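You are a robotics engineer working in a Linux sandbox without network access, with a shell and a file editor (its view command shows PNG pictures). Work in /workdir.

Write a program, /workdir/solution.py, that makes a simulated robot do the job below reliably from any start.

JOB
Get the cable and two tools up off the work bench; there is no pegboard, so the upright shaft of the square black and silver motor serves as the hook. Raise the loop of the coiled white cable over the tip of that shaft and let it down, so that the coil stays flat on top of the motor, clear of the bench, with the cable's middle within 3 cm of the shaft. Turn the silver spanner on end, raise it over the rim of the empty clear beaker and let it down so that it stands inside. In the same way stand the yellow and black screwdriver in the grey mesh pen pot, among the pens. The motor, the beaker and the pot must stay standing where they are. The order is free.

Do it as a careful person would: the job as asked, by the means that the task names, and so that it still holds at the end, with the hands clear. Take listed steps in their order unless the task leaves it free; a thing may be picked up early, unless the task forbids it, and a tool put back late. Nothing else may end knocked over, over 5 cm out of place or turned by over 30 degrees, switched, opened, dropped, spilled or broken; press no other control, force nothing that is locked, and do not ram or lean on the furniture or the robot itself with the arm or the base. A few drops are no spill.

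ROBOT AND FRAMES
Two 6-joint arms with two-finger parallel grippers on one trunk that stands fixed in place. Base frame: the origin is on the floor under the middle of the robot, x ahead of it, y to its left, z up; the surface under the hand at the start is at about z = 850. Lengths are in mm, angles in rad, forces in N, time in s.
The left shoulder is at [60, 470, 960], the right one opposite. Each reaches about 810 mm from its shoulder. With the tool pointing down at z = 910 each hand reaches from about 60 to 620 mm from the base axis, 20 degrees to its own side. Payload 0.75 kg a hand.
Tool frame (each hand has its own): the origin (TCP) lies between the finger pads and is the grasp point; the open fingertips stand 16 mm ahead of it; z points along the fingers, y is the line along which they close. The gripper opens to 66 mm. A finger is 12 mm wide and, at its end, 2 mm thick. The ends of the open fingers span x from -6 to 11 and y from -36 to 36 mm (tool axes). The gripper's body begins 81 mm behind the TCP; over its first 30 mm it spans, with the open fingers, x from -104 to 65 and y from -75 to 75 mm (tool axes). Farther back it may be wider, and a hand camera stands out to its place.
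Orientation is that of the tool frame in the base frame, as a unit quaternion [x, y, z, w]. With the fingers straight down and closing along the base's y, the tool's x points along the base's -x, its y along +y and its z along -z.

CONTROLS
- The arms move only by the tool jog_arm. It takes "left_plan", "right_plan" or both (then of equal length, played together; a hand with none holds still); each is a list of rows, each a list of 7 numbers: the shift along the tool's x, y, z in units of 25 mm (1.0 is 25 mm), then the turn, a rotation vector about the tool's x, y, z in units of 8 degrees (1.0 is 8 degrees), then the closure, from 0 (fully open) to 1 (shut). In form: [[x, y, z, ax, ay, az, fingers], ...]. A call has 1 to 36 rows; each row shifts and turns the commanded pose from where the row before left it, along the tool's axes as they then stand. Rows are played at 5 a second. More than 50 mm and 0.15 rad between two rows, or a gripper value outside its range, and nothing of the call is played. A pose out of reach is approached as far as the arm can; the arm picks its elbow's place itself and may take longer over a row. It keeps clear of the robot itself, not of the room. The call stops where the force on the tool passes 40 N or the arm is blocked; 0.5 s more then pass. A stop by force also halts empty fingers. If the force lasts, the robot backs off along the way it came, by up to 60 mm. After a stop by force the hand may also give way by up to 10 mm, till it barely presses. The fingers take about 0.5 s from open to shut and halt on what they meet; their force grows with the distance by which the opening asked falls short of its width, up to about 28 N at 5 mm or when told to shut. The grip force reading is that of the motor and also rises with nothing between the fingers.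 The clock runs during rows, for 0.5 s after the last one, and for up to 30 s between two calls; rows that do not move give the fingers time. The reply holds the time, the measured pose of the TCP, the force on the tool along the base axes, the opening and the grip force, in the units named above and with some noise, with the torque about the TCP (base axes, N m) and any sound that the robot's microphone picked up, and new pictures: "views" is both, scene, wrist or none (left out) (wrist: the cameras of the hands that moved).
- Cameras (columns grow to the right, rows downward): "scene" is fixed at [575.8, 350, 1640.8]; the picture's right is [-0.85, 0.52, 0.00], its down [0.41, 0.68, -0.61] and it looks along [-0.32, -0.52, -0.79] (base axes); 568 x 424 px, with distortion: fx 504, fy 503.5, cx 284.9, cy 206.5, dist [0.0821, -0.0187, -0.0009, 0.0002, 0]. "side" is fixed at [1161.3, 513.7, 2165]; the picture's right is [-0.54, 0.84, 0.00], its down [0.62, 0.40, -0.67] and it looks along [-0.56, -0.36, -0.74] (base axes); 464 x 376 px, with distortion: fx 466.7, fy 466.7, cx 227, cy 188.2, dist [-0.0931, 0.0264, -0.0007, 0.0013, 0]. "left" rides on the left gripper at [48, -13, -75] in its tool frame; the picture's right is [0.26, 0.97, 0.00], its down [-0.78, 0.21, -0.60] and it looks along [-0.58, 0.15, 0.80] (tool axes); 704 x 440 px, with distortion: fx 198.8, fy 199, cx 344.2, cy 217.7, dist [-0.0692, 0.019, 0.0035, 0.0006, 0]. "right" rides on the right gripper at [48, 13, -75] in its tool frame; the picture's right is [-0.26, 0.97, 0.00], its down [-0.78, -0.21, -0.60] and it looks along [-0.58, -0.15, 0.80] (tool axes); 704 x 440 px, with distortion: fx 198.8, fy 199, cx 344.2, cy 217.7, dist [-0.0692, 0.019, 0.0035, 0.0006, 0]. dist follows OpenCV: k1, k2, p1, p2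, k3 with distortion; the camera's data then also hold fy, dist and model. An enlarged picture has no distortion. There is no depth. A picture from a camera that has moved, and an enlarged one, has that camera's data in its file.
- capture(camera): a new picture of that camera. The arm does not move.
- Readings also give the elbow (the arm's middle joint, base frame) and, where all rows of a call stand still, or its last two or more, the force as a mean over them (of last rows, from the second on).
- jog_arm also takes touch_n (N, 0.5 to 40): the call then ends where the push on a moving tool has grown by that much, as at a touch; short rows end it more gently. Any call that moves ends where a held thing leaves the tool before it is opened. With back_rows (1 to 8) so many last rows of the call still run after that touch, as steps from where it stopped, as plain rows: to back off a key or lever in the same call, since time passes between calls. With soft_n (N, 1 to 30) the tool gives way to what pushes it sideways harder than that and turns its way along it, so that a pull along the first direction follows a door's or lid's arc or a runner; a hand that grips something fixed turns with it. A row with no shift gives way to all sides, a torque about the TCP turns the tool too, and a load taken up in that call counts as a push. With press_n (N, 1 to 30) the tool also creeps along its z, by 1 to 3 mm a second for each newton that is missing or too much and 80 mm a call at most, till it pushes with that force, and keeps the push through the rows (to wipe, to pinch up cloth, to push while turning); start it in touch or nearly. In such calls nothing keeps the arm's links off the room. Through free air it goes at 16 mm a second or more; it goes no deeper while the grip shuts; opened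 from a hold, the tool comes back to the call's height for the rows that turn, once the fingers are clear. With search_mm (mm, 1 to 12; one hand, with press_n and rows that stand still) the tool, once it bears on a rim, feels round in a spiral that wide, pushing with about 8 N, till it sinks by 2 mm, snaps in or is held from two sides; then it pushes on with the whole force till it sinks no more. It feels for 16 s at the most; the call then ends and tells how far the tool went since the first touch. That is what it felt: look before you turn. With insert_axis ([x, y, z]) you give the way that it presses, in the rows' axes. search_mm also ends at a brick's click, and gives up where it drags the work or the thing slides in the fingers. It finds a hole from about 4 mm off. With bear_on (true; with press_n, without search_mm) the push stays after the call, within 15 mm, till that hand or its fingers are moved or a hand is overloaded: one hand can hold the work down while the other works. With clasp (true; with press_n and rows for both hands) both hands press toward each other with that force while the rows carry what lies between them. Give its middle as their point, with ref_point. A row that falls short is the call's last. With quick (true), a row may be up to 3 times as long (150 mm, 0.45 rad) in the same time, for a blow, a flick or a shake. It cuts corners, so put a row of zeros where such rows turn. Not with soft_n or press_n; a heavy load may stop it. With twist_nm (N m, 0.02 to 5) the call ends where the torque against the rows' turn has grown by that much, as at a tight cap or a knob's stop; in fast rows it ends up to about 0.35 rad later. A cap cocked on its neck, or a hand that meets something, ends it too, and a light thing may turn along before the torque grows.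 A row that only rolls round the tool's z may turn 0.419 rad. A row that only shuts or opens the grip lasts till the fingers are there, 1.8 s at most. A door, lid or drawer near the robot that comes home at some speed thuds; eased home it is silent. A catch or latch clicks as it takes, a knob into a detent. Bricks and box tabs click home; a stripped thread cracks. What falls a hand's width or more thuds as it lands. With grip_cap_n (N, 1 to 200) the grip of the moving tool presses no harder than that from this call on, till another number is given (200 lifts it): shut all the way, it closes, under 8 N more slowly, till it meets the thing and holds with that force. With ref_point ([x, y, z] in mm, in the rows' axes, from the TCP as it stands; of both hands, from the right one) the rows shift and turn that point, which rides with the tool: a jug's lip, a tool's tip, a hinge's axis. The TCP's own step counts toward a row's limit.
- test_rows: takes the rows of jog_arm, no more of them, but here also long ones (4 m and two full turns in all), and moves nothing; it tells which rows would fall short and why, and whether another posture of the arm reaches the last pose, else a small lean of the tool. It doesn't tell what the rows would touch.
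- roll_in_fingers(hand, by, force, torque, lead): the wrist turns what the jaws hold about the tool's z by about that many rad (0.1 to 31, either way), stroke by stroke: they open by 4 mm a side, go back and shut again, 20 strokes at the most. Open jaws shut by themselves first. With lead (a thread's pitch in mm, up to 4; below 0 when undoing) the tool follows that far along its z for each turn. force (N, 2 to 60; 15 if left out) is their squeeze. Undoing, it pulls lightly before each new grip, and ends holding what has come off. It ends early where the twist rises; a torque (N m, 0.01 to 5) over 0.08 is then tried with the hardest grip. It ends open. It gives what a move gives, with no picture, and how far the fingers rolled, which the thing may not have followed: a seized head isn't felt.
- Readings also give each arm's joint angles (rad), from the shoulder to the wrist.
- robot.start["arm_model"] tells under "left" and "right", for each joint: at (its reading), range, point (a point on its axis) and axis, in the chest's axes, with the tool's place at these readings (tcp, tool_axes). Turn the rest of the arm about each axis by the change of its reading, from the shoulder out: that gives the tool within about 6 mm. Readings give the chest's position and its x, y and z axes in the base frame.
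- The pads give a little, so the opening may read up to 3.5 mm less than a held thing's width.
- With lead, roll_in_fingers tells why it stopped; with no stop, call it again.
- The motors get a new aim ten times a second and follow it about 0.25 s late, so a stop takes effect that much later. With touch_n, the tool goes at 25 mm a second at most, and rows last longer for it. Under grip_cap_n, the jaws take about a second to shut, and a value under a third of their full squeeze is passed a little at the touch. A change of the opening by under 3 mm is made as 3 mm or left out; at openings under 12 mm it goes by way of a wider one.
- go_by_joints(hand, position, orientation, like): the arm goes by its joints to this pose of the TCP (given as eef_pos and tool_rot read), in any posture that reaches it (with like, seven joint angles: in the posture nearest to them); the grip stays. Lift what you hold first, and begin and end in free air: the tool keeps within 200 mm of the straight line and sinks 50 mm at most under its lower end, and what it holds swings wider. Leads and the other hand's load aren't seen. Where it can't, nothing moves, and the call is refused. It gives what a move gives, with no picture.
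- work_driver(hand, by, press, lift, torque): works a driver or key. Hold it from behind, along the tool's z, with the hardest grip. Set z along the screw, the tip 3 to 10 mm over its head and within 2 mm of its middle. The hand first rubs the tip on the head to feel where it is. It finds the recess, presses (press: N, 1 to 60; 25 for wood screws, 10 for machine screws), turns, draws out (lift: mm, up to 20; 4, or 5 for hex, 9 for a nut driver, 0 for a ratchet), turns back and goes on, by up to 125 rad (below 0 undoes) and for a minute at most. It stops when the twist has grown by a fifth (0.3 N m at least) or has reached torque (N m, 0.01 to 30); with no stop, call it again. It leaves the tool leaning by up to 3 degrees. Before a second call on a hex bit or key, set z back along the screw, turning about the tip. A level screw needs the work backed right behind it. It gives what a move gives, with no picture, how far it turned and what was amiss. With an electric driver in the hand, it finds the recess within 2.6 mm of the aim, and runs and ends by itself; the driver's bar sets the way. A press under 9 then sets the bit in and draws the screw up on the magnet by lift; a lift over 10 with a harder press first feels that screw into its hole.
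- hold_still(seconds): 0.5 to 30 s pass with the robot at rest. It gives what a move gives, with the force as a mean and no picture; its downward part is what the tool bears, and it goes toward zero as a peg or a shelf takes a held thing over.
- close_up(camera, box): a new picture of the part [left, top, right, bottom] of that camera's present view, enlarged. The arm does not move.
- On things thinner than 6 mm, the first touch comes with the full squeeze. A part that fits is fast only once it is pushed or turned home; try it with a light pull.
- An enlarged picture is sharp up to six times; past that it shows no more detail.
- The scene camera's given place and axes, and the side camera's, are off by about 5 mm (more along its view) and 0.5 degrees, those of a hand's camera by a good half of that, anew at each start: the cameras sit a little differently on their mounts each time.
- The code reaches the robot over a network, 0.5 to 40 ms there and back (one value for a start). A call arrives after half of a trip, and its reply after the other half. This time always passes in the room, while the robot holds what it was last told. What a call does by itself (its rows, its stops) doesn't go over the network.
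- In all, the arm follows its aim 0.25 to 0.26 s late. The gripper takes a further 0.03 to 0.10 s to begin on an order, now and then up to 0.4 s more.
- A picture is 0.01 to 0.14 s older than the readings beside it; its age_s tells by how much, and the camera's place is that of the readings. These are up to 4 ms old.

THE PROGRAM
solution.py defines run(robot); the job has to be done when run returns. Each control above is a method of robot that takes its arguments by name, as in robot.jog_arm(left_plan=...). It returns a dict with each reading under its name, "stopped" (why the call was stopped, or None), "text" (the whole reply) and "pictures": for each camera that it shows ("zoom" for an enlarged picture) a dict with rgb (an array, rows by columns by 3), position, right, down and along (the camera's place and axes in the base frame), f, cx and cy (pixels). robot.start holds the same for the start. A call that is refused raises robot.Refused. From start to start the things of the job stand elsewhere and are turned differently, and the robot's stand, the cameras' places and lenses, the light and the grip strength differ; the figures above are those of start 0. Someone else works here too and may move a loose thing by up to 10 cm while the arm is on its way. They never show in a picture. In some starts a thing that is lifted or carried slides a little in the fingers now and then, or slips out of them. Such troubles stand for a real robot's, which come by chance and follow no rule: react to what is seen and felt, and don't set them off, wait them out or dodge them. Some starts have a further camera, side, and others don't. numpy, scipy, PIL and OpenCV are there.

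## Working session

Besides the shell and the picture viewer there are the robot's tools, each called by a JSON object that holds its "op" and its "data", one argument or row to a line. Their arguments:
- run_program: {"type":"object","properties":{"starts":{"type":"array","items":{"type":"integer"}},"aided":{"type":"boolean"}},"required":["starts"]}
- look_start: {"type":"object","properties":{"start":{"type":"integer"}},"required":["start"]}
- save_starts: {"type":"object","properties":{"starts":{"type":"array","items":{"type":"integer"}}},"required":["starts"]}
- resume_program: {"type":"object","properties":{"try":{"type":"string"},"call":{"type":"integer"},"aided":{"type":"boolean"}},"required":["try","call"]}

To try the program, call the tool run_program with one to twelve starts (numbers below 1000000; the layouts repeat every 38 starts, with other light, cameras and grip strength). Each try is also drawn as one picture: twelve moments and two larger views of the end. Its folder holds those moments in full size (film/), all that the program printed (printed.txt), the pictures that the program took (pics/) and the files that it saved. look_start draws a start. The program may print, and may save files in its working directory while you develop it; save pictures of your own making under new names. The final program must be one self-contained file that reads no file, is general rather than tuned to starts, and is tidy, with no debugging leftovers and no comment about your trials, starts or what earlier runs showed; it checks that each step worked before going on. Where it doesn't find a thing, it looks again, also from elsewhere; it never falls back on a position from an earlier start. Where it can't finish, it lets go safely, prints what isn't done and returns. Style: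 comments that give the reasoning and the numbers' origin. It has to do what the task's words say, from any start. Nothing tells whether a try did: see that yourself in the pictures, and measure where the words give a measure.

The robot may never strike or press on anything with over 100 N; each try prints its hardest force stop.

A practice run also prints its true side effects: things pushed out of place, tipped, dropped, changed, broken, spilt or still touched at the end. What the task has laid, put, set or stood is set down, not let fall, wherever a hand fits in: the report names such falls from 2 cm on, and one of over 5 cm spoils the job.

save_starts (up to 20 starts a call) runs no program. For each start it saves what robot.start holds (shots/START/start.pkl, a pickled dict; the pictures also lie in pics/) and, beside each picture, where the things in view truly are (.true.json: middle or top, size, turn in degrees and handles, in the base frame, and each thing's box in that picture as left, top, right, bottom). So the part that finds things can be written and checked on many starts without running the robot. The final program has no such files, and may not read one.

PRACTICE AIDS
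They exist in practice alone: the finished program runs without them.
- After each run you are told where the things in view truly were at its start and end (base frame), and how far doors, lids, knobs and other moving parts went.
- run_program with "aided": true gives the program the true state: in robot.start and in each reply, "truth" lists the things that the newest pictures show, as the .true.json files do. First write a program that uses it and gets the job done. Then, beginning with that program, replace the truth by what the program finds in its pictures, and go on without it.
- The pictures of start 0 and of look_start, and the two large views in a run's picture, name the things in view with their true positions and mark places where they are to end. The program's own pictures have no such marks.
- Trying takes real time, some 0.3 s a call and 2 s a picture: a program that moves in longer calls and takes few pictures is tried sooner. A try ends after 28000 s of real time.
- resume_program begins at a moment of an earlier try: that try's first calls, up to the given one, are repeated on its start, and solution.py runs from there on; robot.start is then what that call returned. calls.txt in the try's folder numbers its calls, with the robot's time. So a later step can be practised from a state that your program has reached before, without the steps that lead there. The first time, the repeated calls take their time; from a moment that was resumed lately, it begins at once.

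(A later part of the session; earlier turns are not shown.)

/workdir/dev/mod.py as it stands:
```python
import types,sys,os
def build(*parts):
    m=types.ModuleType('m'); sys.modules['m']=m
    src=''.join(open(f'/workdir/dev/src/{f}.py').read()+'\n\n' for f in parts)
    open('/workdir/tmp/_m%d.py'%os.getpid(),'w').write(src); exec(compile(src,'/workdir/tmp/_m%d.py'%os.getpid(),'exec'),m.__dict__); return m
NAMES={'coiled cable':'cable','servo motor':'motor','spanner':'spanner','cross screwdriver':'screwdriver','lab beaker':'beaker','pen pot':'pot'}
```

```bash
cd /workdir/dev; cat src/e_job.py
```

```text
# ----------------------------------------------------------------------------------------------------------------------
# The job
# ----------------------------------------------------------------------------------------------------------------------

# Scores from which a match is believed. Each lies between what the thing itself scores in such a picture and what the
# clutter does; faint things (glass, mesh) score lower than bold ones.
SURE = {"motor": 0.6, "cable": 0.6, "pot": 0.42, "screwdriver": 0.72, "spanner": 0.52, "spanner on edge": 0.74,
        "beaker": 0.36}  # in a fixed camera
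EXPECTED = 0.12  # so much less will do at the very place where the thing was seen last
LENIENCE = (0, 0.05, 0.1, 0.15)  # and so much less after each look in vain, since the light may be making it faint
SURE_NEAR = {"cable": 0.62, "spanner": 0.42, "spanner on edge": 0.5, "screwdriver": 0.62}  # in a hand's camera
SURE_HAND = 0.3  # the hand's silhouette
SURE_BELOW = 0.33  # the motor in a hand's camera, half hidden by the carried coil
SURE_HELD = {"cable": 0.46, "spanner": 0.5, "screwdriver": 0.5}  # a thing in the hand
SURE_PLACED, LIKELY_PLACED = 0.65, 0.4  # a thing in its place
SURE_STANDING = {"motor": 0.35, "beaker": 0.24, "pot": 0.3}  # a target that is partly covered by its thing

# The openings that mean a good grip: the coil's wall, the spanner's shank (across its faces or its edges, but not at a
# flared end) and the handle, each with an allowance for the pads' give.
HELD_WIDTH = {"cable": (6, 16), "spanner": (2, 15.2), "screwdriver": (22, 38)}

AREA_MIDDLE, AREA_SPANS = np.array([420.0, 0.0, BENCH]), (216, 576)  # the part of the bench that the hands reach
WELL_INSIDE = 340.0  # the bench's front edge is at x = 210 to 260, and a thing that falls may bounce 80 mm
NEARBY = (110, 110)  # someone may move a thing by up to 100 mm
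EASIEST_FIRST = ("motor", "cable", "pot", "screwdriver", "spanner", "beaker")  # bold things give the cameras' skew
ORDER = ("cable", "spanner", "screwdriver")  # what ends tallest comes last, so that it is in nothing's way
ATTEMPTS = 9  # for each thing, three at a time
def note(*words): pass


def discs(centre, *sizes):
    """Points on level circles about `centre`, each given as (radius, height)."""
    return np.array([centre + radius * level(a) + height * UP
                     for radius, height in sizes for a in np.arange(12) * np.pi / 6])


class Camera:
    """A fixed camera. Its mounting error makes it see a thing a little off the agreed place: that is its skew there."""

    def __init__(self, robot, name):
        self.robot, self.name = robot, name
        self.whole = View(robot.start["pictures"][name])
        self.skews = {}
        self.backdrops = {}  # for each thing, the box round its target and how that looked before the thing came

    def skew(self, name=None):
        return self.skews.get(name, np.median(list(self.skews.values()) or [np.zeros(3)], 0))

    def frame(self, points):
        """The box of the picture that holds these points, or None if next to nothing of it is in view."""
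        pixels = self.whole.project(points + self.skew())
        pixels = np.clip(pixels[pixels[:, 0] > OFF_PICTURE], 0, self.whole.size).astype(int)
        if len(pixels) > 1 and np.ptp(pixels, axis=0).min() > 20:
            return [*pixels.min(0).tolist(), *pixels.max(0).tolist()]
        return None

    def picture(self, box=None):
        if box:
            return self.robot.close_up(camera=self.name, box=box)["pictures"]["zoom"]
        return self.robot.capture(camera=self.name)["pictures"][self.name]


@dataclass
class Load:
    """A thing that fingers have been closed on."""
    name: str
    arm: Arm
    origin: Pose  # where the hand was at the grip
    offset: np.ndarray  # the arm's correction there
    grip: Pose  # how the thing sat in the hand at the grip
    held: Pose  # how it sat at the latest sight
    ray: np.ndarray = None  # the line along which that sight leaves its place open, scaled to a rise of 1
    returns: int = 0  # how often putting it back has been begun

    @property
    def pose(self):
        return self.arm.pose @ self.held


class Job:
    def __init__(self, robot):
        self.robot = robot
        self.arms = [Arm(robot, side) for side in ("left", "right")]
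        self.cameras = [Camera(robot, name) for name in ("scene", "side") if name in robot.start["pictures"]]
        self.eyes = [camera.whole.place for camera in self.cameras]
        self.things = {}  # the latest known pose of each thing
        self.looks = {name: name for name in EASIEST_FIRST}  # the model that it matched
        self.misses = dict.fromkeys(EASIEST_FIRST, 0)  # how often it has been looked for in vain
        self.placed = {}  # the things that left the fingers at their targets, and whether each is believed to be there
        self.left_at = {}  # where a thing was lost from the fingers or put back
        self.load = None
        self.tried = {name: [] for name in TARGET}
        space = AREA_MIDDLE + 120 * UP + grid((150, 360, 120), (50, 60, 60))  # where things lie, stand or are held
        self.berths = {arm: berth(self.room(arm), self.eyes, space) for arm in self.arms}

    # Finding the things

    def view(self, camera, picture, target=None, shown=None, erased=()):
        """A fixed camera's picture with the arms masked, but for the one that is to be `shown`."""
        hidden = [solid + camera.skew(target) for arm in self.arms if arm is not shown for solid in arm.solids()]
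        return View(picture, hidden, erased)

    def wrist_patch(self, arm, centre, radius):
        """A new picture from a hand's camera, with the fingers masked."""
        picture = self.robot.capture(camera=arm.side)["pictures"][arm.side]
        view = View({**picture, "position": picture["position"] + arm.offset}, arm.solids()[:4])
        return Patch(view, centre, radius)

    def sure(self, name, usual):
        return usual - LENIENCE[min(self.misses[name], len(LENIENCE) - 1)]

    def candidates(self, name, look, patches, centre, spans):
        """Places where a thing may be, as (support, look, whether it is the old place, each camera's sighting).

        Whatever one camera finds is put to all of them: one that has a clear view and sees nothing there counts
        against it, one whose view is blocked does not.
        """
        model, sure = MODELS[look], self.sure(name, SURE[look])
        known = self.things.get(name) if look == self.looks[name] and name not in self.placed else None
        guesses = [known] if known else []
        centre = np.array([*centre[:2], BENCH + REST.get(name, 0)])
        for camera, patch in patches.items():
            found = search(patch, model, centre + camera.skew(name), spans)[:2]
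            guesses += [pose.shifted(-camera.skew(name)) for score, pose in found if score > sure - 0.05]
        for guess in guesses:
            support, sightings = EXPECTED * (guess is known), {}
            for camera, patch in patches.items():
                # Each camera is off by 5 mm and half a degree, so two may differ by 45 mm till their skew is known.
                window = 8 if guess is known and name in camera.skews else 25 if camera.skews else 45
                twist = (0, 0, 0.1 if model.period else 0)
                score, pose = fit([patch], model, guess.shifted(camera.skew(name)), (window, window, 0), twist)
                visible = share(patch, model, pose)
                note("locate", name, camera.name, guess is known, score, visible, pose, look)
                support += score - sure * visible
                if score > (max(visible, 0.4) * (sure - EXPECTED) if guess is known else sure):
                    sightings[camera] = pose
            if sightings:
                yield support, look, guess is known, sightings

    def locate(self, name, patches, centre, spans, refine=True):
        """Look for a thing and note its pose. Without `refine`, a thing that has not moved keeps its noted pose."""
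        options = list(self.candidates(name, name, patches, centre, spans))
        if name == "spanner" and name in self.left_at:  # only there, for many a straight edge looks like it on edge
            options += self.candidates(name, "spanner on edge", patches, self.left_at[name], NEARBY)
        if not options:
            return False
        _, self.looks[name], unmoved, sightings = max(options, key=lambda option: option[0])
        if refine or not unmoved:
            place = np.mean([pose.p - camera.skew(name) for camera, pose in sightings.items()], 0)
            self.things[name] = Pose(place, next(iter(sightings.values())).R)
            for camera, pose in sightings.items():
                camera.skews[name] = pose.p - place
        return True

    def survey(self, names=None, pictures=None):
        """Look for these things, first near their old places, and return those that are seen.

        Unless they are named, it is all that are not done with.
        """
        patches = {}
        for camera in self.cameras:
            view = self.view(camera, pictures[camera.name] if pictures else camera.picture())
            patches[camera] = Patch(view, AREA_MIDDLE + 40 * UP, 700)
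        finished = [*self.placed, *(TARGET[name] for name in self.placed)]
        return [name for name in names or [name for name in EASIEST_FIRST if name not in finished]
                if (name in self.things and self.locate(name, patches, self.things[name].p, NEARBY))
                or self.locate(name, patches, AREA_MIDDLE, AREA_SPANS)]

    def hunt(self, name):
        """Look again for a thing that the survey missed: in enlarged pictures, then with each hand's camera."""
        spans = (216, 216)  # a third of the area, and some overlap
        for y in (0, -350, 350):
            spot = AREA_MIDDLE + (0, y, 0)
            patches = {}
            for camera in self.cameras:
                picture = camera.picture(camera.frame(discs(spot, (300, 0))))
                patches[camera] = Patch(self.view(camera, picture), spot, 400)
            if self.locate(name, patches, spot, spans):
                return True
        for arm, y in itertools.product(self.arms, (60, 330)):
            spot = np.array([400, np.sign(arm.shoulder[1]) * y, BENCH + REST.get(name, 0)])
            self.travel(arm, lookout(arm, pointing(bearing(spot - arm.shoulder), 0.5), spot))
            seen = self.survey([name])  # the parked arm may have hidden it
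            found = [] if seen else search(self.wrist_patch(arm, spot, 400), MODELS[name], spot, spans)
            self.park()
            if found and found[0][0] > self.sure(name, SURE[name]):
                self.looks[name], self.things[name], seen = name, found[0][1], [name]
            if seen:
                return True
        return False

    def surroundings(self, name):
        """The middle and outline of the space in which a thing gets placed, wide enough for its target being moved."""
        top = HOVER[name] + LENGTH.get(name, MOTOR_H) + 25
        centre = self.things[TARGET[name]].p
        return centre + top / 3 * UP, discs(centre, (150, 0), (160, 95), (110, top))

    def near_target(self, name, view, earlier=None):
        return Patch(view, self.surroundings(name)[0], 280, earlier)

    def take_backdrops(self, name):
        """Take enlarged pictures round the target: to locate it closely, and to tell later what is NEW there.

        The thing itself is erased from them, or the place that it leaves would look like it.
        """
        target, patches = TARGET[name], {}
        for camera in self.cameras:
            balls = load_balls(name, self.things[name].shifted(camera.skew(name)))
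            ghost = [discs(ball[:3], (ball[3] + 12, 0), (ball[3], ball[3])) for ball in balls]
            box = camera.frame(self.surroundings(name)[1])
            picture = camera.picture(box)
            camera.backdrops[name] = box, self.view(camera, picture, erased=ghost)
            patches[camera] = self.near_target(name, self.view(camera, picture))
        if not self.locate(target, patches, self.things[target].p, NEARBY):
            self.misses[target] += 1
            raise Setback(f"a closer look does not show the {target}")

    def changes(self, camera, name, picture, shown=None):
        """A picture set against its backdrop, with the camera shifted so that it sees the target at the noted place."""
        target = TARGET[name]
        patch = self.near_target(name, self.view(camera, picture, target, shown), camera.backdrops[name][1])
        patch.place = patch.place - camera.skew(target)
        return patch

    # Getting about

    def room(self, arm, *without):
        stood = [TARGET[name] for name in self.placed if name in LENGTH]
        return Room(self.things, stood, self.arms, arm, without)

    def travel(self, arm, goal):
        opening = max(arm.opening, OPEN * (1 - arm.closure))
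        if self.load and self.load.arm is arm:
            name, held = self.load.name, self.load.held
            droops = (0, 0.45, 0.9) if name in LENGTH else (0,)  # a tool may pivot in the fingers on the way
            swayed = np.concatenate([load_balls(name, pivoted(name, held, droop)) for droop in droops])
            arm.glide(self.room(arm, name).way(goal, opening, load_balls(name, held), swayed), CARRY_SPEED)
        else:
            arm.glide(self.room(arm).way(goal, opening), FREE_SPEED)
        arm.settle(goal)

    @staticmethod
    def rise(arm, height):
        if height - arm.pose.p[2] > 15:
            arm.glide([raised(arm, arm.pose, height - arm.pose.p[2])], NEAR_SPEED)

    def park(self):
        """Take both hands out of the way. A correction holds only for the posture it was made in, so it is dropped."""
        for arm, parked in self.berths.items():
            if np.linalg.norm(arm.pose.p - arm.offset - parked.p) > 40:
                self.rise(arm, ABOVE_ALL)
                self.travel(arm, parked.shifted(arm.offset))
            arm.correct(-arm.offset)

    # Picking up

    def aim_by_wrist(self, arm, name):
        """Correct the arm by where its camera sees the thing. False if the thing is gone or shows better elsewhere."""
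        look, guess = self.looks[name], self.things[name]
        patch = self.wrist_patch(arm, guess.p, 220)
        score, seen = fit([patch], MODELS[look], guess, (24, 24, 0), (0, 0, 0.3))
        elsewhere, _ = fit([patch], MODELS[look], guess, (100, 100, 0), (0, 0, 0.3), 4.0)
        note("hover", name, score, share(patch, MODELS[look], seen), guess, seen, patch, arm.pose, elsewhere)
        # This close, the fingers hide and shade part of the thing, so less is asked of the match.
        if elsewhere > score + 0.08 or score < 0.75 * SURE_NEAR[look] * max(share(patch, MODELS[look], seen), 0.4):
            return False
        arm.correct(guess.p - seen.p)
        self.things[name] = Pose(guess.p, seen.R)
        return True
< truncated lines 270-302 >
..."""
        # The bench is met within about 7 mm of where it is expected. Twice that too high, the fingers are on a thing;
        # lower than that, they are past the bench's edge and go back to the bench's height.
        for _ in range(3):
            tool = self.things[name] @ grip
            arm.move(tool.shifted(20 * UP))
            short = arm.lower(tool, overshoot=9)
            note("down", name, short, tool, arm.pose)
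            if short > 14:
                raise Setback(f"the fingers met something above the {name}")
            if short > -9:
                arm.correct(-short * UP)
            else:
                self.rise(arm, tool.p[2] + 30)
                arm.move(tool.shifted(3 * UP))
            if not self.aim_by_wrist(arm, name):
                break
            if flat_distance((self.things[name] @ grip).p, arm.pose.p) < 8:
                return
            self.rise(arm, tool.p[2] + 20)
        raise Setback(f"the {name} is not between the fingers")

    def pick(self, name):
        arm, grip = self.approach(name)
        self.tried[name].append((arm.side, grip))
        self.straddle(arm, name, grip)
        held = in_hand(name, grip)
        self.load = load = Load(name, arm, arm.pose, arm.offset, held, held)
        arm.shut()
        note("shut", name, arm.opening, arm.pose)
        if not HELD_WIDTH[name][0] < arm.opening < HELD_WIDTH[name][1]:
            arm.release(GRIP_OPENING[name])
            raise Setback(f"the fingers did not close well on the {name}")
        if name == "spanner" and arm.opening < 8:  # so thin a grip is on its faces: it stands on edge in the fingers
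            load.grip = load.held = held @ Pose(8 * UP, turn((np.pi / 2, 0, 0)))

    def lift(self, load):
        """Raise a thing. One from near the bench's edge is drawn inward too, as far as the bench below it is clear."""
        arm, room, balls = load.arm, self.room(load.arm, load.name), load_balls(load.name, load.held)
        most = min(WELL_INSIDE - arm.pose.apply(balls[:, :3])[:, 0].min(), 60)
        for inward in np.arange(most, 10, -10):
            low, *path = (arm.pose.shifted((inward, 0, height)) for height in (30, 80, 130))
            if all(arm.slack(pose) > LEAST_SLACK and room.gaps(pose, arm.opening, balls)[0] > GOOD_GAP + 10
                   for pose in (low, *path)):
                arm.glide([arm.pose.shifted(30 * UP), *path], NEAR_SPEED)  # straight up first, so that nothing drags
                return
        self.rise(arm, arm.pose.p[2] + 130)

    # Putting in place

    def sight_hand(self, load, pictures):
        """Correct the arm by its hand's silhouette, which leaves only the slip to be found from the slender tool."""
        arm = load.arm
        fingers = arm.pose.apply(arm.shape(arm.opening)[0])
        patches = [self.changes(camera, load.name, picture, arm) for camera, picture in pictures.items()]
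        patches = [patch for patch in patches if patch.share(fingers) > 0.5]
        if not patches:
            return False
        score, astray = find_hand(patches, arm.pose.p, arm.solids(), 16 * (len(patches) > 1))
        note("hand", load.name, score, astray, len(patches), patches, False, arm.pose)
        if score < SURE_HAND:
            return False
        arm.correct(astray)
        return True

    def sight_motor(self, load):
        """Find where along a lone fixed camera's line of sight the coil is, from the motor as the hand sees it below.

        Across that line the two cameras are about equally good, so there their difference is split.
        """
        motor = self.things["motor"]
        patch = self.wrist_patch(load.arm, motor.p + MOTOR_H * UP, 150)
        options = []
        for height in range(-24, 25, 2):
            score, seen = fit([patch], MODELS["motor"], motor.shifted(-height * load.ray), (6, 6, 0), (0, 0, 0.25))
            options.append((score - 0.05 * (height / 24) ** 2, (height * load.ray + motor.p - seen.p) / 2))
        score, astray = max(options, key=lambda option: option[0])
        note("below", "cable", score, astray, patch)
        if score > SURE_BELOW:
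            load.arm.correct(astray)

    def sight(self, load, resting):
        """Find the held thing and its target in the same pictures, so that the cameras' errors cancel.

        False if either is not seen. `resting` tells that the thing has been let down, so that its height is known; its
        target may then be too much covered to be found, and is taken to be where it was seen from above.
        """
        name, arm, target, model = load.name, load.arm, TARGET[load.name], RAISED[load.name]
        pictures = {camera: camera.picture(camera.backdrops[name][0]) for camera in self.cameras}
        trusted = {camera: picture for camera, picture in pictures.items() if target in camera.skews}
        if name in LENGTH and not resting and not self.sight_hand(load, trusted):
            return False
        plain = {camera: self.near_target(name, self.view(camera, picture)) for camera, picture in pictures.items()}
        if not self.locate(target, plain, self.things[target].p, NEARBY, refine=False) and not resting:
            return False
        patches = [self.changes(camera, name, picture) for camera, picture in trusted.items()]
        patches = [patch for patch in patches if share(patch, model, load.pose) > 0.4]
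        if not patches:
            return False
        if name in LENGTH:
            score, seen = find_held(patches, name, arm.pose, load.held if resting else load.grip, resting)
        else:
            height = 20 * (len(patches) > 1 and not resting)
            score, seen = fit(patches, model, load.pose, (32, 32, height), (0.18, 0.18, 0.3), 4.0)
        visible = sum(share(patch, model, seen) for patch in patches)
        note("sight", name, score, visible, len(patches), load.pose, seen, self.things[target], patches, resting, arm.pose)
        if score < SURE_HELD[name] * max(visible, 0.4):
            return False
        if name == "cable":
            arm.correct(((seen @ load.held.inverse()).p - arm.pose.p) * (1, 1, 0))
        elif resting and seen.R[:, 0] @ load.pose.R[:, 0] > np.cos(0.2):
            return True  # half hidden, a tool shows only a gross slip better than the sight from above did
        load.held = arm.pose.inverse() @ seen
        ray = UP if len(patches) > 1 else patches[0].place - seen.p
        load.ray = ray / ray[2]
        if name == "cable" and len(patches) == 1 and not resting:
            self.sight_motor(load)
        return True

    def well_placed(self, load, placing):
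        """Whether a thing that rests in the fingers will be right once they open."""
        target = self.things[TARGET[load.name]].p
        if load.name == "cable":
            # The shaft is inside the coil's 24 mm, and the middle within the task's 30 mm, with 6 and 11 mm for error.
            middle = load.pose.apply((RING_TO_MIDDLE, 0, 0))
            return flat_distance(load.pose.p, target) < 18 and flat_distance(middle, target) < 19
        # The tip has passed inside the rim, and the screwdriver's is well over toward the wall that it leans away from.
        tip, top = load.pose.apply(tool_ends(load.name, load.held))
        entered = flat_distance(tip + (RIM_H - FLOOR) * placing.slope, target) < 28
        behind = (target - tip) @ unit((top - tip) * (1, 1, 0))
        return entered and (load.name == "spanner" or behind > 14)

    def place(self, load):
        """Carry the thing over its target, sight and correct till it needs no more, let it down, check, and let go."""
        name, arm = load.name, load.arm
        shun, aimed = [], False
        arm.correct(-arm.offset)
        for _ in range(10):
            if not arm.holds():
                raise Setback(f"the {name} slipped out of the fingers")
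            # A sight holds for the posture that it was made in, so after one the wrist should stay as it is.
            placing = best_placing(self.room(arm, name), self.eyes, name, load.held, self.things[TARGET[name]],
                                   arm.pose, habit=3.0 if aimed else 0.15, shun=shun)
            if placing is None:
                raise Setback(f"the hand cannot bring the {name} to its place as it holds it")
            near = (flat_distance(arm.pose.p, placing.above.p) < 15
                    and np.linalg.norm(turn_between(arm.pose.R, placing.above.R)) < 0.14)
            self.travel(arm, placing.above)
            if not (aimed and near):
                aimed = self.sight(load, False)
                if not aimed:
                    shun.append(placing.above.R)  # show it to the cameras from another side
                continue
            short = arm.lower(placing.down, placing.slope)
            note("lowered", name, short, placing.down, arm.pose)
            # The touch gives the true height, and so the place along the line of sight. Stopping much too high, the
            # coil has met the shaft (24 mm), or a tool the rim or a pen.
            if short < (16 if name == "cable" else 30):
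                arm.correct(-short * load.ray)
                self.sight(load, True)
                if arm.holds() and short > -OVERSHOOT and self.well_placed(load, placing):
                    self.let_go(load, placing)
                    return
            elif name in LENGTH and abs(RIM_H - FLOOR - short) < 25:
                arm.correct((RIM_H - FLOOR - short) * load.ray)
            arm.glide([arm.pose.shifted(max(placing.above.p[2] - arm.pose.p[2], 20) * placing.slope)], NEAR_SPEED)
            aimed = False
        raise Setback(f"the {name} could not be brought into place")

    def let_go(self, load, placing):
        arm, name = load.arm, load.name
        arm.release(LET_GO[name])
        self.load, self.things[name], self.placed[name] = None, load.pose, True
        # From here on only a plain sight of it lying on the bench may undo this, not a faint likeness.
        self.misses[name] = 0
        self.left_at.pop(name, None)
        arm.glide([arm.pose.shifted(pose.p - placing.down.p) for pose in (placing.eased, placing.away)], EASE_SPEED)
        self.rise(arm, arm.pose.p[2] + 90)

    def put_back(self, load):
        """After a setback, lay what is still held down where it came from, or failing that where the hand is."""
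        arm, name = load.arm, load.name
        self.left_at[name] = load.pose.p
        if not arm.holds():
            # What left the fingers over its target may be in it. The review will tell.
            if flat_distance(load.pose.p, self.things[TARGET[name]].p) < 50 and load.pose.p[2] > BENCH + 50:
                self.placed[name] = True
            return
        load.returns += 1
        if load.returns <= 3:
            turned = np.linalg.norm(turn_between(arm.pose.R, load.origin.R)) > 0.3
            away = turned or flat_distance(arm.pose.p, load.origin.p) > 40
            if away:
                self.rise(arm, BENCH + 80 + HOVER[name] * (1 + (name != "cable")))  # first out of its target
            arm.correct(load.offset - arm.offset)
            if away:
                self.travel(arm, raised(arm, load.origin, 130))
            arm.move(load.origin.shifted(40 * UP))
            arm.lower(load.origin)
        elif load.returns == 4:
            arm.lower(arm.pose.shifted((load.origin.p - arm.pose.p) * UP))
        self.left_at[name] = load.pose.p
        arm.release(GRIP_OPENING[name])

    # Checking

    def likeness_in_place(self, camera, name):
        """How well a new picture shows the thing as the task wants it; 0 unless its target stands where it stood."""
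        target = TARGET[name]
        foot, picture = self.things[target].p, camera.picture(camera.backdrops[name][0])
        plain = self.near_target(name, self.view(camera, picture))
        standing = search(plain, MODELS[target], foot + camera.skew(target), (40, 40))
        note("standing", target, standing[:1], standing and share(plain, MODELS[target], standing[0][1]))
        if not standing:
            return 0
        score, pose = standing[0]
        if score < self.sure(target, SURE_STANDING[target]) * max(share(plain, MODELS[target], pose), 0.4):
            return 0
        patch = self.changes(camera, name, picture)
        if name in LENGTH:
            return find_stood(patch, name, foot + FLOOR * UP)
        found = search(patch, MODELS[name], foot + (MOTOR_H + REST[name]) * UP, (24, 24))
        if found and flat_distance(found[0][1].apply((RING_TO_MIDDLE, 0, 0)), foot) < 30:  # the task's 3 cm
            return found[0][0]
        return 0

    def review(self):
        """With the hands parked, check all that was placed. What is in doubt and shows on the bench is done anew."""
        for name, believed in list(self.placed.items()):
            score = max(self.likeness_in_place(camera, name) for camera in self.cameras)
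            note("in place", name, score)
            self.placed[name] = score > LIKELY_PLACED
            newly_missing = believed and not self.placed[name]
            if score < SURE_PLACED and (self.survey([name]) or (newly_missing and self.hunt(name))):
                del self.placed[name]

    def attempt(self, name):
        seen = self.survey()
        for wanted in (name, TARGET[name]):
            if wanted not in seen and not self.hunt(wanted):
                self.misses[wanted] += 1
                raise Setback(f"the {wanted} is nowhere to be seen")
        self.take_backdrops(name)
        self.pick(name)
        self.lift(self.load)
        self.place(self.load)

    def do(self):
        self.survey(pictures=self.robot.start["pictures"])
        attempts = dict.fromkeys(ORDER, 0)
        # Each round first leaves the hands empty and parked, so that the job ends that way whatever is left undone.
        # There are twice as many rounds as attempts, since that clearing up can meet with a setback too.
        for _ in range(2 * len(ORDER) * ATTEMPTS):
            try:
                if self.load:
                    self.put_back(self.load)
                    self.load = None
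                self.park()
                self.review()
                left = [name for name in ORDER if name not in self.placed and attempts[name] < ATTEMPTS]
                if not left:
                    break
                name = min(left, key=lambda name: attempts[name] // 3)  # a hard thing may be easier with others gone
                attempts[name] += 1
                self.attempt(name)
            except Exception as trouble:  # a refused call or an unreadable picture must not leave a thing in the air
                print(f"Setback: {trouble}.")
        for name, target in TARGET.items():
            if self.placed.get(name):
                print(f"The {name} is in its place at the {target}.")
            else:
                print(f"Not done: the {name} is not seen in its place at the {target}.")


def run(robot):
    Job(robot).do()
```

```bash
cd /workdir/dev; cat src/d_plan.py src/c_arm.py
```

```text
# ----------------------------------------------------------------------------------------------------------------------
# Planning. Options are ranked by a cost, in which 1 is a slight drawback and 5 a serious one.
# ----------------------------------------------------------------------------------------------------------------------

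CLUTTER_TOP = BENCH + 80  # the trays, balls and instruments round the work area are not modelled; they end below this
ABOVE_ALL = BENCH + 160  # clears the pens, which are the tallest things at the start
SAFE_GAP = 8.0  # about the error of a sighted hand: less than this may touch
GOOD_GAP = 30.0  # allows for the hand's body, 100 mm from the fingers, being 6 degrees off as well
WIDE_GAP = 50.0  # allows for an arm on its way, which is not sighted and trails its command
GRIP_OPENING = {"cable": 34.0, "spanner": 42.0, "screwdriver": 62.0}  # the part's width and 12 to 15 mm to each side
LET_GO = {"cable": 20.0, "spanner": 40.0, "screwdriver": 64.0}  # one finger is between the cable and the shaft
# Where along a tool to grip it, with the cost. Far from the end that goes down, the hand stays well above the rim and
# the pens. But the spanner's shank flares beyond -42 and +48, where the pads meet it in a point and it swivels.
GRIP_SPOTS = {"spanner": {40: 0, -30: 0.7, 30: 0.7, -22: 2, 48: 3}, "screwdriver": {-70: 0, -58: 0.5, -46: 2}}
# How far a thing is let down: from 24 mm above the shaft's tip, 38 mm above the rim, or 18 mm above the pens.
HOVER = {"cable": 48.0, "spanner": 130.0, "screwdriver": 158.0}


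class Room:
    """What one arm has to keep clear of: the things (but those named in `without`), the trunk and the other arm."""

    def __init__(self, things, stood, arms, arm, without=()):
        self.arm, self.things = arm, things
        self.rods = [rod for name, pose in things.items() if name not in without for rod in rods(name, pose)]
        self.rods += [rod for name in stood for rod in rods("stood tool", things[name])]
        self.rods.append((np.zeros(3), 2000 * UP, 40))
        for other in arms:
            self.rods.append((other.shoulder - 130 * UP, other.shoulder + 40 * UP, 85))
            if other is not arm:
                tool = other.pose
                wrist = tool.apply((0, 0, -HAND))
                elbow = forward(other.shoulder, other.joints(tool))[1]
                self.rods += [(tool.apply((0, 0, 16)), tool.apply((0, 0, -81)), 70),
                              (tool.apply((-15, 0, -75)), tool.apply((-15, 0, -135)), 110),
                              (tool.p, wrist, 50), (wrist, elbow, 50), (elbow, other.shoulder, 50)]
        self.bounds = [(np.minimum(a, b) - r, np.maximum(a, b) + r) for a, b, r in self.rods]
        # The work area: the bench between the robot and the things of the job.
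        corners = [pose.p[:2] for pose in things.values()] + [other.shoulder[:2] for other in arms]
        self.sides = ConvexHull(corners + [(-100, 0)]).equations

    def over_clutter(self, points):
        """Gap to whatever may stand outside the work area, which takes in 45 mm round the middles of the things.

        It is only a guess that something is there, so this never falls below SAFE_GAP and forbids nothing.
        """
        inside = 45 - (points[:, :2] @ self.sides[:, :2].T + self.sides[:, 2]).max(1)
        return np.maximum(np.maximum(inside, points[:, 2] - CLUTTER_TOP), SAFE_GAP).min()

    def limbs(self, tool, opening):
        """Points in the fingers, in the hand's body and along the forearm, with the hand at `tool`."""
        fingers, body = (tool.apply(points) for points in self.arm.shape(opening))
        elbow = forward(self.arm.shoulder, self.arm.joints(tool))[1]
        return fingers, body, np.linspace(tool.apply((0, 0, -HAND)), elbow, 8)

    def ball_gap(self, points, radii):
        """The least gap, up to WIDE_GAP, of balls with radii up to 35 mm."""
        low, high = points.min(0) - 35 - WIDE_GAP, points.max(0) + 35 + WIDE_GAP
        near = [rod for rod, (a, b) in zip(self.rods, self.bounds) if (a < high).all() and (b > low).all()]
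        return min([WIDE_GAP] + [(rod_distance(points, rod) - radii).min() for rod in near])

    def gaps(self, tool, opening, load=None):
        """The gap of arm and load to the known things, and that of the hand's body to the bench and its clutter."""
        fingers, body, forearm = self.limbs(tool, opening)
        to_things = min(self.ball_gap(np.concatenate([fingers, body]), 0), self.ball_gap(forearm, 35))
        if load is not None:
            to_things = min(to_things, self.ball_gap(tool.apply(load[:, :3]), load[:, 3]))
        return np.array([to_things, min(body[:, 2].min() - BENCH, self.over_clutter(body))])

    def way(self, goal, opening, load=None, swayed=None):
        """A free path to `goal`. `load` is what is carried, `swayed` all that it would cover if it pivoted.

        A straight line in joint angles never leaves the joints' ranges. It is arched upward at the shoulder by various
        amounts, with the wrist turning early or late. The path wins that is shortest, with each stretch weighted by
        how near it comes to things and how low it hangs.
        """
        arm = self.arm
        swayed = np.array([(0.0, 0, 16, 0)]) if swayed is None else swayed  # of an empty hand, the fingertips
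        # A path that begins or ends in a tight place must not get tighter on the way.
        least = min(SAFE_GAP, min(self.gaps(pose, opening, load).min() for pose in (arm.pose, goal)) - 3)
        q0, q1 = arm.joints(arm.pose), arm.joints(goal)
        t = np.linspace(0, 1, int(np.abs(q1 - q0).max() / 0.07) + 8)[1:-1]  # 0.07 rad move the hand some 30 mm
        best, limit = None, np.inf
        for arch, wrist_lead in itertools.product((0, 0.1, 0.2, 0.35, 0.5, 0.7), (0, 0.9, -0.9)):
            path = q0 + np.outer(t, q1 - q0)
            path[:, 1] -= arch * np.sin(np.pi * t) ** 0.6
            path[:, 3:] += np.outer(wrist_lead * t * (1 - t), (q1 - q0)[3:])
            poses = [forward(arm.shoulder, q)[0] for q in path] + [goal]
            cost = 0
            for before, pose in zip([arm.pose] + poses, poses):
                gap, balls = self.gaps(pose, opening, load).min(), pose.apply(swayed[:, :3])
                risk = (2 * ((WIDE_GAP - min(gap, self.ball_gap(balls, swayed[:, 3]) + 10)) / 20) ** 3
                        + (max(ABOVE_ALL - balls[:, 2].min(), 0) / 40) ** 2)
                cost += np.inf if gap < least else (0.5 + risk) * stride(before, pose)
                if cost >= limit:
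                    break
            else:
                best, limit = poses, cost
        if best is None:
            raise Setback("there is no free way for the arm")
        return best

    def clear_share(self, tool, camera, points):
        """The share of the points that a camera at this place sees past the arm, with the hand at `tool`."""
        fingers, body, forearm = self.limbs(tool, 20)
        solid = np.concatenate([fingers, body, forearm]) - camera
        radii = np.repeat([5, 12, 40], [len(fingers), len(body), len(forearm)])[:, None]
        along = solid @ unit(points - camera).T
        aside = (solid ** 2).sum(1)[:, None] - along ** 2
        hidden = ((aside < radii ** 2) & (along < np.linalg.norm(points - camera, axis=1))).any(0)
        return 1 - hidden.mean()


LEAST_SLACK = 0.06  # what each joint must have left at a waypoint, since the command lies beyond the sagging arm


def raised(arm, pose, most):
    """`pose`, lifted by `most` or as far as the arm reaches."""
    for lift in np.arange(most, 0, -10.0):
        if arm.slack(pose.shifted(lift * UP)) > LEAST_SLACK:
            return pose.shifted(lift * UP)
    return pose


def lookout(arm, R, spot):
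    """A pose with orientation R, above the other things if it can be, whose fingers point at `spot`."""
    for height, inward in itertools.product((ABOVE_ALL, ABOVE_ALL - 30, ABOVE_ALL - 60), range(0, 81, 20)):
        back = (height - spot[2]) / -R[2, 2] + 16
        pose = Pose(spot - back * R[:, 2] + inward * unit((arm.shoulder - spot) * (1, 1, 0)), R)
        if arm.slack(pose) > LEAST_SLACK:
            return pose
    raise Setback("the hand cannot get a view of it")


def berth(room, eyes, space):
    """Where to park a hand, high above the things and close to its shoulder, so that the cameras see most of `space`.

    Drawn in toward the trunk it is out of most cameras' way; for one behind the robot it is better straight ahead.
    """
    shoulder = room.arm.shoulder
    poses = [Pose(shoulder * (1, 1, 0) + 215 * level(heading) + (BENCH + 280) * UP, pointing(heading))
             for heading in (-0.9 * np.sign(shoulder[1]), 0)]
    drawn_in, ahead = (sum(room.clear_share(pose, eye, space) for eye in eyes) for pose in poses)
    return poses[int(ahead > drawn_in + 0.02)]


def shortfall(*gaps):
    """Cost of the tightest of these pairs of gaps: nothing from GOOD_GAP on, 5 at SAFE_GAP, forbidden at a touch."""
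    least = np.min(gaps, 0)
    if least.min() < 0:
        return np.inf
    return ((np.maximum(GOOD_GAP - least, 0) / 10) ** 2 + np.maximum(SAFE_GAP - least, 0)).sum()


def strain(arm, poses):
    """Cost of working near the end of a joint's range, where too little is left for corrections."""
    slack = min(arm.slack(pose) for pose in poses)
    return np.inf if slack < 0.02 else 30 * max(0.4 - slack, 0) ** 2 + 100 * max(0.16 - slack, 0)


def grasps(name):
    """The (cost, pose) of the ways to grip a thing, in its own frame, each with the lower fingertip on the bench.

    Upright fingers grip best. Leaning them extends the reach, and rolling them moves the hand away from a neighbour.
    """
    half = GRIP_OPENING[name] / 2 + 2
    tips = np.array([(x, y, 16) for x in (-5, 7) for y in (-half, half)])

    def grasp(spot, heading, lean, flipped, roll=0.0):
        R = turn(roll * level(heading)) @ pointing(heading, lean, flipped)
        depth = (REST[name] + (tips @ R[2]).min() - R[2, 0]) / R[2, 2]
        return Pose(spot - R @ (1, 0, depth), R)  # the middle of the pads is 1 mm along the tool's x

    if name == "cable":
        # The coil is pinched by its wall, so that it stays round and open. Best is 0.9 rad to either side of the point
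        # opposite the plugs: nearer to the weight than there, yet clear of the plugs.
        angles, leans = np.radians(np.arange(60, 301, 20)), np.radians([0, 12, 24, 32, 38])
        for angle, side, lean in itertools.product(angles, (1, -1), leans):
            cost = 2 * lean + 0.8 * (abs(angle - np.pi) - 0.9) ** 2
            yield cost, grasp(RING_R * level(angle), angle + side * np.pi / 2, lean, False)
        return
    # Rolled fingers meet the handle's edges instead of its flats and hold less firmly, so they are a last resort.
    # A flipped hand has its camera toward the long end of the tool, and so sees most of it.
    rolls = np.radians([0, 10, -10, 18, -18] if name == "screwdriver" else [0])
    leans = np.radians([-20, -10, 0, 10, 20, 30])
    for (spot, cost), roll, lean, flipped in itertools.product(GRIP_SPOTS[name].items(), rolls, leans, (True, False)):
        cost += 4 * abs(lean) + 3 * bool(roll) + 4 * abs(roll) + 0.7 * (not flipped)
        yield cost, grasp(np.array([spot, 0, 0]), np.pi * (spot > 0), lean, flipped, roll)


def in_hand(name, grip):
    """The thing's pose in the hand's frame. The screwdriver lies nose down, between its thick handle and its tip."""
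    return grip.inverse() @ Pose(-3.5 * UP, rot_y(0.08)) if name == "screwdriver" else grip.inverse()


def load_balls(name, held):
    balls = carried_balls(name)
    return np.column_stack([held.apply(balls[:, :3]), balls[:, 3]])


@dataclass
class Placing:
    """The hand's poses for putting a thing in its place: above it, down, eased off once open, and away."""
    cost: float
    above: Pose
    down: Pose
    eased: Pose
    away: Pose

    @property
    def slope(self):
        """The way up from `down`, scaled to a rise of 1."""
        step = self.above.p - self.down.p
        return step / step[2]


def stances(name, heading, target):
    """How a tool may be stood by a hand that points along `heading`: (cost, bearing of its lean, lean, tip, way up).

    It is stood already leaning, so that once let go it only tips the last bit onto the rim, in a known direction.
    """
    if name == "spanner":
        # It leans away from the hand, so that it falls out of the open fingers.
        for cost, lean in ((0, 12), (0.5, 18)):
            yield cost, heading, np.radians(lean), -3 * level(heading), UP
        return
    # The screwdriver is top heavy: with its tip in the middle it would lean so far as to topple out. So the tip goes to
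    # the far wall, beside the foot of one pen, and the handle leans into the gap next to another. It enters aslant, to
    # pass inside the rim, and preferably leans against a finger, which then eases it onto the rim.
    for pen, side in itertools.product((0, 120, 240), (1, -1)):
        toward = bearing(target.R[:, 0]) + np.radians(pen + 35 * side)
        foot = -25 * level(toward) + 12 * side * level(toward + np.pi / 2)
        yield 6 * np.cos(toward - heading) ** 2, toward, np.radians(20), foot, UP + 0.2 * level(toward)


def placings(name, held, target):
    """The ways of putting a thing that sits at `held` in the hand onto or into `target`."""
    headings = np.radians(np.arange(0, 360, 15))
    if name == "cable":
        for yaw in headings:
            flat = rot_z(yaw) @ (np.eye(3) if held.R[2, 2] < 0 else np.diag([1.0, -1, -1]))
            to_coil = unit((flat @ held.R.T @ held.p) * (1, 1, 0))
            # The shaft goes 10 mm off the coil's middle toward the plugs, which brings the cable's middle to 12 mm from
            # it and the weight over the motor, and 2 mm away from the finger that is inside the coil.
            coil = Pose(target.p + (MOTOR_H + REST[name]) * UP - 10 * level(yaw) - 2 * to_coil, flat)
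            down = coil @ held.inverse()
            yield Placing(0, down.shifted(HOVER[name] * UP), down, down, down.shifted(40 * UP))
        return
    tip, top = pivoted(name, held, 0.04).apply(tool_ends(name, held))  # the pads give a little under the tool's weight
    along = unit(tip - top)
    across = unit(np.cross((0, 0, 1), along))
    frame = np.stack([along, across, np.cross(along, across)])
    for heading in headings:
        for cost, toward, lean, foot, slope in stances(name, heading, target):
            way = -np.cos(lean) * UP - np.sin(lean) * level(toward)
            side = unit(np.cross(level(heading), way))
            R = np.stack([way, side, np.cross(way, side)], 1) @ frame
            down = Pose(target.p + FLOOR * UP + foot - R @ tip, R)
            # The open fingers follow the screwdriver as it tips by some 10 degrees more, then draw straight back.
            eased = down.shifted(22 * (name == "screwdriver") * level(toward))
            away = eased.shifted(-40 * R[:, 2] + 10 * UP)
            yield Placing(cost, down.shifted(HOVER[name] * slope), down, eased, away)


def best_placing(room, eyes, name, held, target, start, habit=0.15, limit=np.inf, shun=()):
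    """The cheapest placing that costs less than `limit`, or None.

    `eyes` are the places of the fixed cameras. Turning the wrist away from `start` costs `habit` for each radian, and
    orientations near those in `shun` are avoided. The quickly reckoned costs come first, to rule out most options.
    """
    arm, options = room.arm, []
    q0 = arm.joints(start)
    for placing in placings(name, held, target):
        q = arm.joints(placing.above)
        if joint_room(q) > 0.02:
            placing.cost += strain(arm, [placing.above, placing.down, placing.away]) + habit * np.abs(q - q0)[3:].sum()
            placing.cost += 20 * sum(np.linalg.norm(turn_between(R, placing.above.R)) < 0.45 for R in shun)
            options.append(placing)
    load = load_balls(name, held)
    mouth = target.apply([(*32 * level(a)[:2], 85) for a in np.arange(8) * np.pi / 4])
    best = None
    for placing in sorted(options, key=lambda option: option.cost):
        if placing.cost >= limit:
            break
        if name == "cable":
            # The plugs overhang the motor. They must not hang over a thing that the hand has yet to get at.
            plugs = placing.down.apply(load[-4:, :3])
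            under = plugs * (1, 1, 0) + (BENCH + 10) * UP
            others = [rod for other, pose in room.things.items() if other not in ("cable", "motor")
                      for rod in rods(other, pose)]
            crowding = min([np.inf] + [rod_distance(under, rod).min() for rod in others])
            placing.cost += (max(80 - crowding, 0) / 30) ** 2
            # The fingers are meant to come near the motor, so their gap is taken from above it.
            placing.cost += shortfall(room.gaps(placing.above, LET_GO[name]) + 12,
                                      (crowding, room.over_clutter(plugs) + SAFE_GAP))
        else:
            # By the time it draws back the hand's place is well known, so less room will do for that.
            retreat = [room.gaps(pose, LET_GO[name]) + 10 for pose in (placing.eased, placing.away)]
            placing.cost += shortfall(room.gaps(placing.down, LET_GO[name]), *retreat)
        if placing.cost >= limit:
            continue
        # One camera at least has to see both the thing and its target past the arm, and a tool's droop from the side.
        wanted = placing.above.apply(load[:, :3]), mouth
        shares = [min(room.clear_share(placing.above, eye, points) for points in wanted) for eye in eyes]
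        placing.cost += 8 * (1 - max(shares)) ** 2 + 2 * (1 - min(shares)) ** 2
        if name in LENGTH:
            sideways = np.abs(unit(np.array(eyes) - placing.above.p) @ placing.above.R[:, 1])
            placing.cost += 10 * max(0.3 - (shares * sideways).max(), 0)
        if placing.cost < limit:
            best, limit = placing, placing.cost
    return best


def best_grasp(rooms, eyes, name, thing, target, tried, habit=0.0):
    """The arm and grip for which picking and placing together cost least, so that no regrip is needed.

    A grip costs more each time that it was `tried`, and `habit` for each radian that the hand has to turn for it.
    """
    options = []
    for room in rooms:
        for cost, grip in grasps(name):
            tool = thing @ grip
            cost += strain(room.arm, [tool, tool.shifted(60 * UP)])
            cost += sum(side == room.arm.side and np.allclose(grip.R, old.R) for side, old in tried)
            options.append((cost + habit * np.linalg.norm(turn_between(room.arm.pose.R, tool.R)), room, grip))
    best, limit = None, np.inf
    for cost, room, grip in sorted(options, key=lambda option: option[0]):
        if cost >= limit:
            break
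        tool = thing @ grip
        cost += shortfall(*(room.gaps(tool.shifted(lift * UP), GRIP_OPENING[name]) for lift in (0, 35, 70, 105)))
        if cost >= limit:
            continue
        placing = best_placing(room, eyes, name, in_hand(name, grip), target, tool, limit=limit - cost)
        if placing:
            best, limit = (room.arm, grip), cost + placing.cost
    if best is None:
        raise Setback("no hand can take it from where it lies")
    return best
# ----------------------------------------------------------------------------------------------------------------------
# Moving an arm
# ----------------------------------------------------------------------------------------------------------------------

class Setback(Exception):
    """A step did not work out."""


OPEN = 66.0  # the gripper's full opening
OVERSHOOT = 28.0  # sinking this far past the aim is more than sag and sighting explain: nothing is underneath
# Speeds, in mm to a row; rows are played at 5 a second.
FREE_SPEED, CARRY_SPEED, NEAR_SPEED, EASE_SPEED = 35.0, 22.0, 18.0, 6.0


class Arm:
    """One arm, moved by poses in the base frame.

    `pose` is the reading plus `offset`, the correction that the latest sight or touch gave for this posture.
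    `aim` is the commanded pose, from which the next rows count.
    """

    def __init__(self, robot, side):
        self.robot, self.side = robot, side
        start = robot.start
        self.shoulder = np.array(start["chest position"]) + start["arm_model"][side]["point"][1]
        self.offset = np.zeros(3)
        self.closure = 0.0
        self.shapes = {}
        self.read(start)
        self.aim = self.pose

    def read(self, reply):
        self.pose = Pose(reply[self.side + "_eef_pos"] + self.offset,
                         Rotation.from_quat(reply[self.side + "_tool_rot"]).as_matrix())
        self.opening = reply[self.side + "_gripper_width"]

    def correct(self, by):
        """Note that the hand is `by` away from where it was thought to be. Over 60 mm in all is not believed."""
        by = np.clip(self.offset + by, -60, 60) - self.offset
        self.offset, self.shoulder = self.offset + by, self.shoulder + by
        self.pose, self.aim = self.pose.shifted(by), self.aim.shifted(by)

    def joints(self, pose):
        return inverse(self.shoulder, pose)

    def slack(self, pose):
        return joint_room(self.joints(pose))

    def shape(self, opening):
        """Points that fill the fingers, and points that fill the rest of the hand, in the tool frame."""
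        key = round(opening / 4)
        if key not in self.shapes:
            blocks = [fill(block) for block in hand_blocks(self.side, 4 * key)]
            self.shapes[key] = np.concatenate(blocks[:4]), np.concatenate(blocks[4:])
        return self.shapes[key]

    def solids(self):
        """The hand's blocks and the arm's two links (70 mm thick), where they are now."""
        elbow = forward(self.shoulder, self.joints(self.pose))[1]
        wrist = self.pose.apply((0, 0, -HAND))
        cube = 35 * np.array(list(itertools.product((-1, 1), repeat=3)))
        links = [np.concatenate([elbow + cube, end + cube]) for end in (self.shoulder, wrist)]
        return [self.pose.apply(fill(block)) for block in hand_blocks(self.side, self.opening)] + links

    def holds(self):
        return self.closure == 1 and self.opening > 1

    def play(self, poses, closures=None, **options):
        """Go through these poses, one to a row. Any stop, such as by force or for a lost load, is a setback."""
        rows, last = [], self.aim
        for pose, closure in zip(poses, closures or [self.closure] * len(poses)):
            step = last.inverse() @ pose
            twist = np.degrees(turn_between(np.eye(3), step.R))
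            rows.append([*(step.p / 25).tolist(), *(twist / 8).tolist(), closure])  # jog_arm's units
            last = pose
        self.closure = rows[-1][6]
        for first in range(0, len(rows), 36):
            reply = self.robot.jog_arm(**{self.side + "_plan": rows[first:first + 36]}, views="none", **options)
            self.read(reply)
            if reply["stopped"]:
                self.aim = self.pose
                raise Setback(f"the {self.side} arm was {reply['stopped']}")
        # The place counts on from the reading, so that each move makes up for the sag that the one before has left.
        self.aim = Pose(self.pose.p, last.R)

    def glide(self, poses, speed):
        """Follow a path, easing in and out so that a held thing is not shaken loose. `speed` is the top speed."""
        sag = self.aim.R @ self.pose.R.T
        poses = [self.aim] + [Pose(pose.p, sag @ pose.R) for pose in poses]
        lengths = np.cumsum([0] + [stride(a, b) for a, b in zip(poses, poses[1:])])
        count = int(1.5 * lengths[-1] / speed) + 1  # the cubic below peaks at 1.5 times its mean speed
        t = np.arange(1, count + 1) / count
        places = np.interp((3 * t ** 2 - 2 * t ** 3) * lengths[-1], lengths, np.arange(len(poses)))
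        first = np.minimum(places.astype(int), len(poses) - 2)
        self.play([poses[i].toward(poses[i + 1], s - i) for i, s in zip(first, places)])

    def settle(self, pose):
        """The soft joints stop short, so ask again until the hand is there. Heights are left to touch."""
        for _ in range(3):
            if flat_distance(pose.p, self.pose.p) < 2.5 and abs(pose.p[2] - self.pose.p[2]) < 8:
                break
            self.glide([pose], NEAR_SPEED)

    def move(self, pose):
        self.glide([pose], NEAR_SPEED)
        self.settle(pose)

    def release(self, opening):
        """Open the fingers. The rise takes off the push of the set-down, or the hand would drop as it lets go."""
        self.play([self.aim.shifted(lift * UP) for lift in (5, 10, 15)], [1 - opening / OPEN] * 3)

    def press(self, rows, closure, slope=UP):
        """Creep down against `slope`. With friction on top, 3 N is still too little to tip or harm anything."""
        self.play([self.aim] * rows, [closure] * rows, press_n=3, insert_axis=(-unit(slope) @ self.aim.R).tolist())

    def shut(self):
        """Close the fingers with their tips kept on the bench. A stop by force halts them, so then ask once more."""
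        try:
            self.press(6, 1.0)
        except Setback:
            self.play([self.aim] * 5, [1.0] * 5)

    def lower(self, pose, slope=UP, overshoot=OVERSHOOT):
        """Creep down toward `pose` until something bears the hand, and return how far above `pose` that was.

        Friction hides a light touch in the force reading, so resting is told by the hand's not sinking any more.
        Through free air it makes 1.5 mm a row or more, and under 0.2 mm it is at rest. Between the strokes it is
        brought back onto its line while there is still room for that.
        """
        for stroke in range(12):
            height = self.pose.p[2]
            rows = int(np.clip((height - pose.p[2]) / 1.5 + 4, 6, 16))
            self.press(rows, self.closure, slope)
            short = self.pose.p[2] - pose.p[2]
            if (stroke and height - self.pose.p[2] < 0.2 * rows) or short < -overshoot:
                break
            on_line = pose.shifted(short * slope)
            if short > 20 and flat_distance(self.pose.p, on_line.p) > 4:
                self.glide([on_line], NEAR_SPEED)
        return short
```

```bash
cd /workdir/dev; cat trace.py lg.py; python trace.py 037_start431 motor 0 400 | awk 'NR%6==1' | head -60
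```

```text
from lg import *
run,names=sys.argv[1],sys.argv[2].split(','); a,b=map(int,sys.argv[3:5]) if len(sys.argv)>3 else (0,999)
last=None
for e in pickle.load(open(f'/workdir/runs/{run}/log.pkl','rb')):
    if 'R' not in e or not a<=e['n']<=b: continue
    s=sorted('%s %s t%d y%d'%(t['name'][-6:],np.array(t['centre']).round().astype(int),t['tilt'],t['yaw']) for t in e['R'].get('truth',[]) if any(n in t['name'] for n in names) and 'centre' in t)
    key=[x.split(' y')[0] for x in s]
    if s and key!=last: print(e['n'],e['name'],' | '.join(s)); last=key
import pickle, numpy as np, cv2, sys
from util import *
from mod import NAMES
np.set_printoptions(suppress=True,precision=1,linewidth=220)
def loadlog(run):
    L=pickle.load(open(f'/workdir/runs/{run}/log.pkl','rb'))
    for e in L:
        if 'R' not in e: continue
        for c,p in e['R']['pictures'].items():
            p['rgb']=cv2.imdecode(p['rgb'],cv2.IMREAD_COLOR)
            for k in('position','right','down','along'): p[k]=np.array(p[k],float)
    return L
def fm(w):
    if isinstance(w,dict) and 'view' in w: return 'P'
    if isinstance(w,dict):
        R=w['R']; x=R[:,0]
        return '<%s az%d el%d>'%(' '.join('%.0f'%v for v in w['p']),np.degrees(np.arctan2(x[1],x[0])),np.degrees(np.arcsin(np.clip(x[2],-1,1))))
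    if isinstance(w,list): return '['+' '.join(fm(x) for x in w)+']'
    if isinstance(w,(float,np.floating)): return '%.2f'%w
    return str(w)
def dump(run,a=0,b=10**6,locate=False,calls=True):
    n=0; T={}
    for e in loadlog(run):
        n=e.get('n',n)
        if 'R' in e:
            for t in e['R'].get('truth',[]):
                if t['name'] in NAMES and 'centre' in t: T[NAMES[t['name']]]=t
        if not a<=n<=b: continue
        if e['name']=='note':
            w=e['words']
            if w[0]=='locate' and not locate: continue
            t=T.get(w[1]) if isinstance(w[1],str) else None
            print('     #',' '.join(fm(x) for x in w),'' if t is None else ' TRUE %s %d'%(np.array(t['centre']).round().astype(int),t['yaw']))
        elif not calls: continue
        elif e['name']=='jog_arm':
            s='left' if 'left_plan' in e['kw'] else 'right'; P=np.array(e['kw'][s+'_plan']); R=e['R']
            print(n,'t%.0f'%R['time'],s[0],len(P),'P' if 'press_n' in e['kw'] else '','d%.0f'%np.linalg.norm(P[:,:3].sum(0)*25),'c%.2f'%P[-1,6],np.array(R[s+'_eef_pos']),'w',R[s+'_gripper_width'],'F',np.array(R[s+'_contact_force']),(R['stopped'] or '')[:70])
        else: print(n,e['name'],*e['kw'].values())
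if __name__=='__main__':
    a=sys.argv[2:]; dump(sys.argv[1],*map(int,a[:2]),locate='l' in a,calls='q' not in a)
0 start  motor [498   6 897] t0 y51
```

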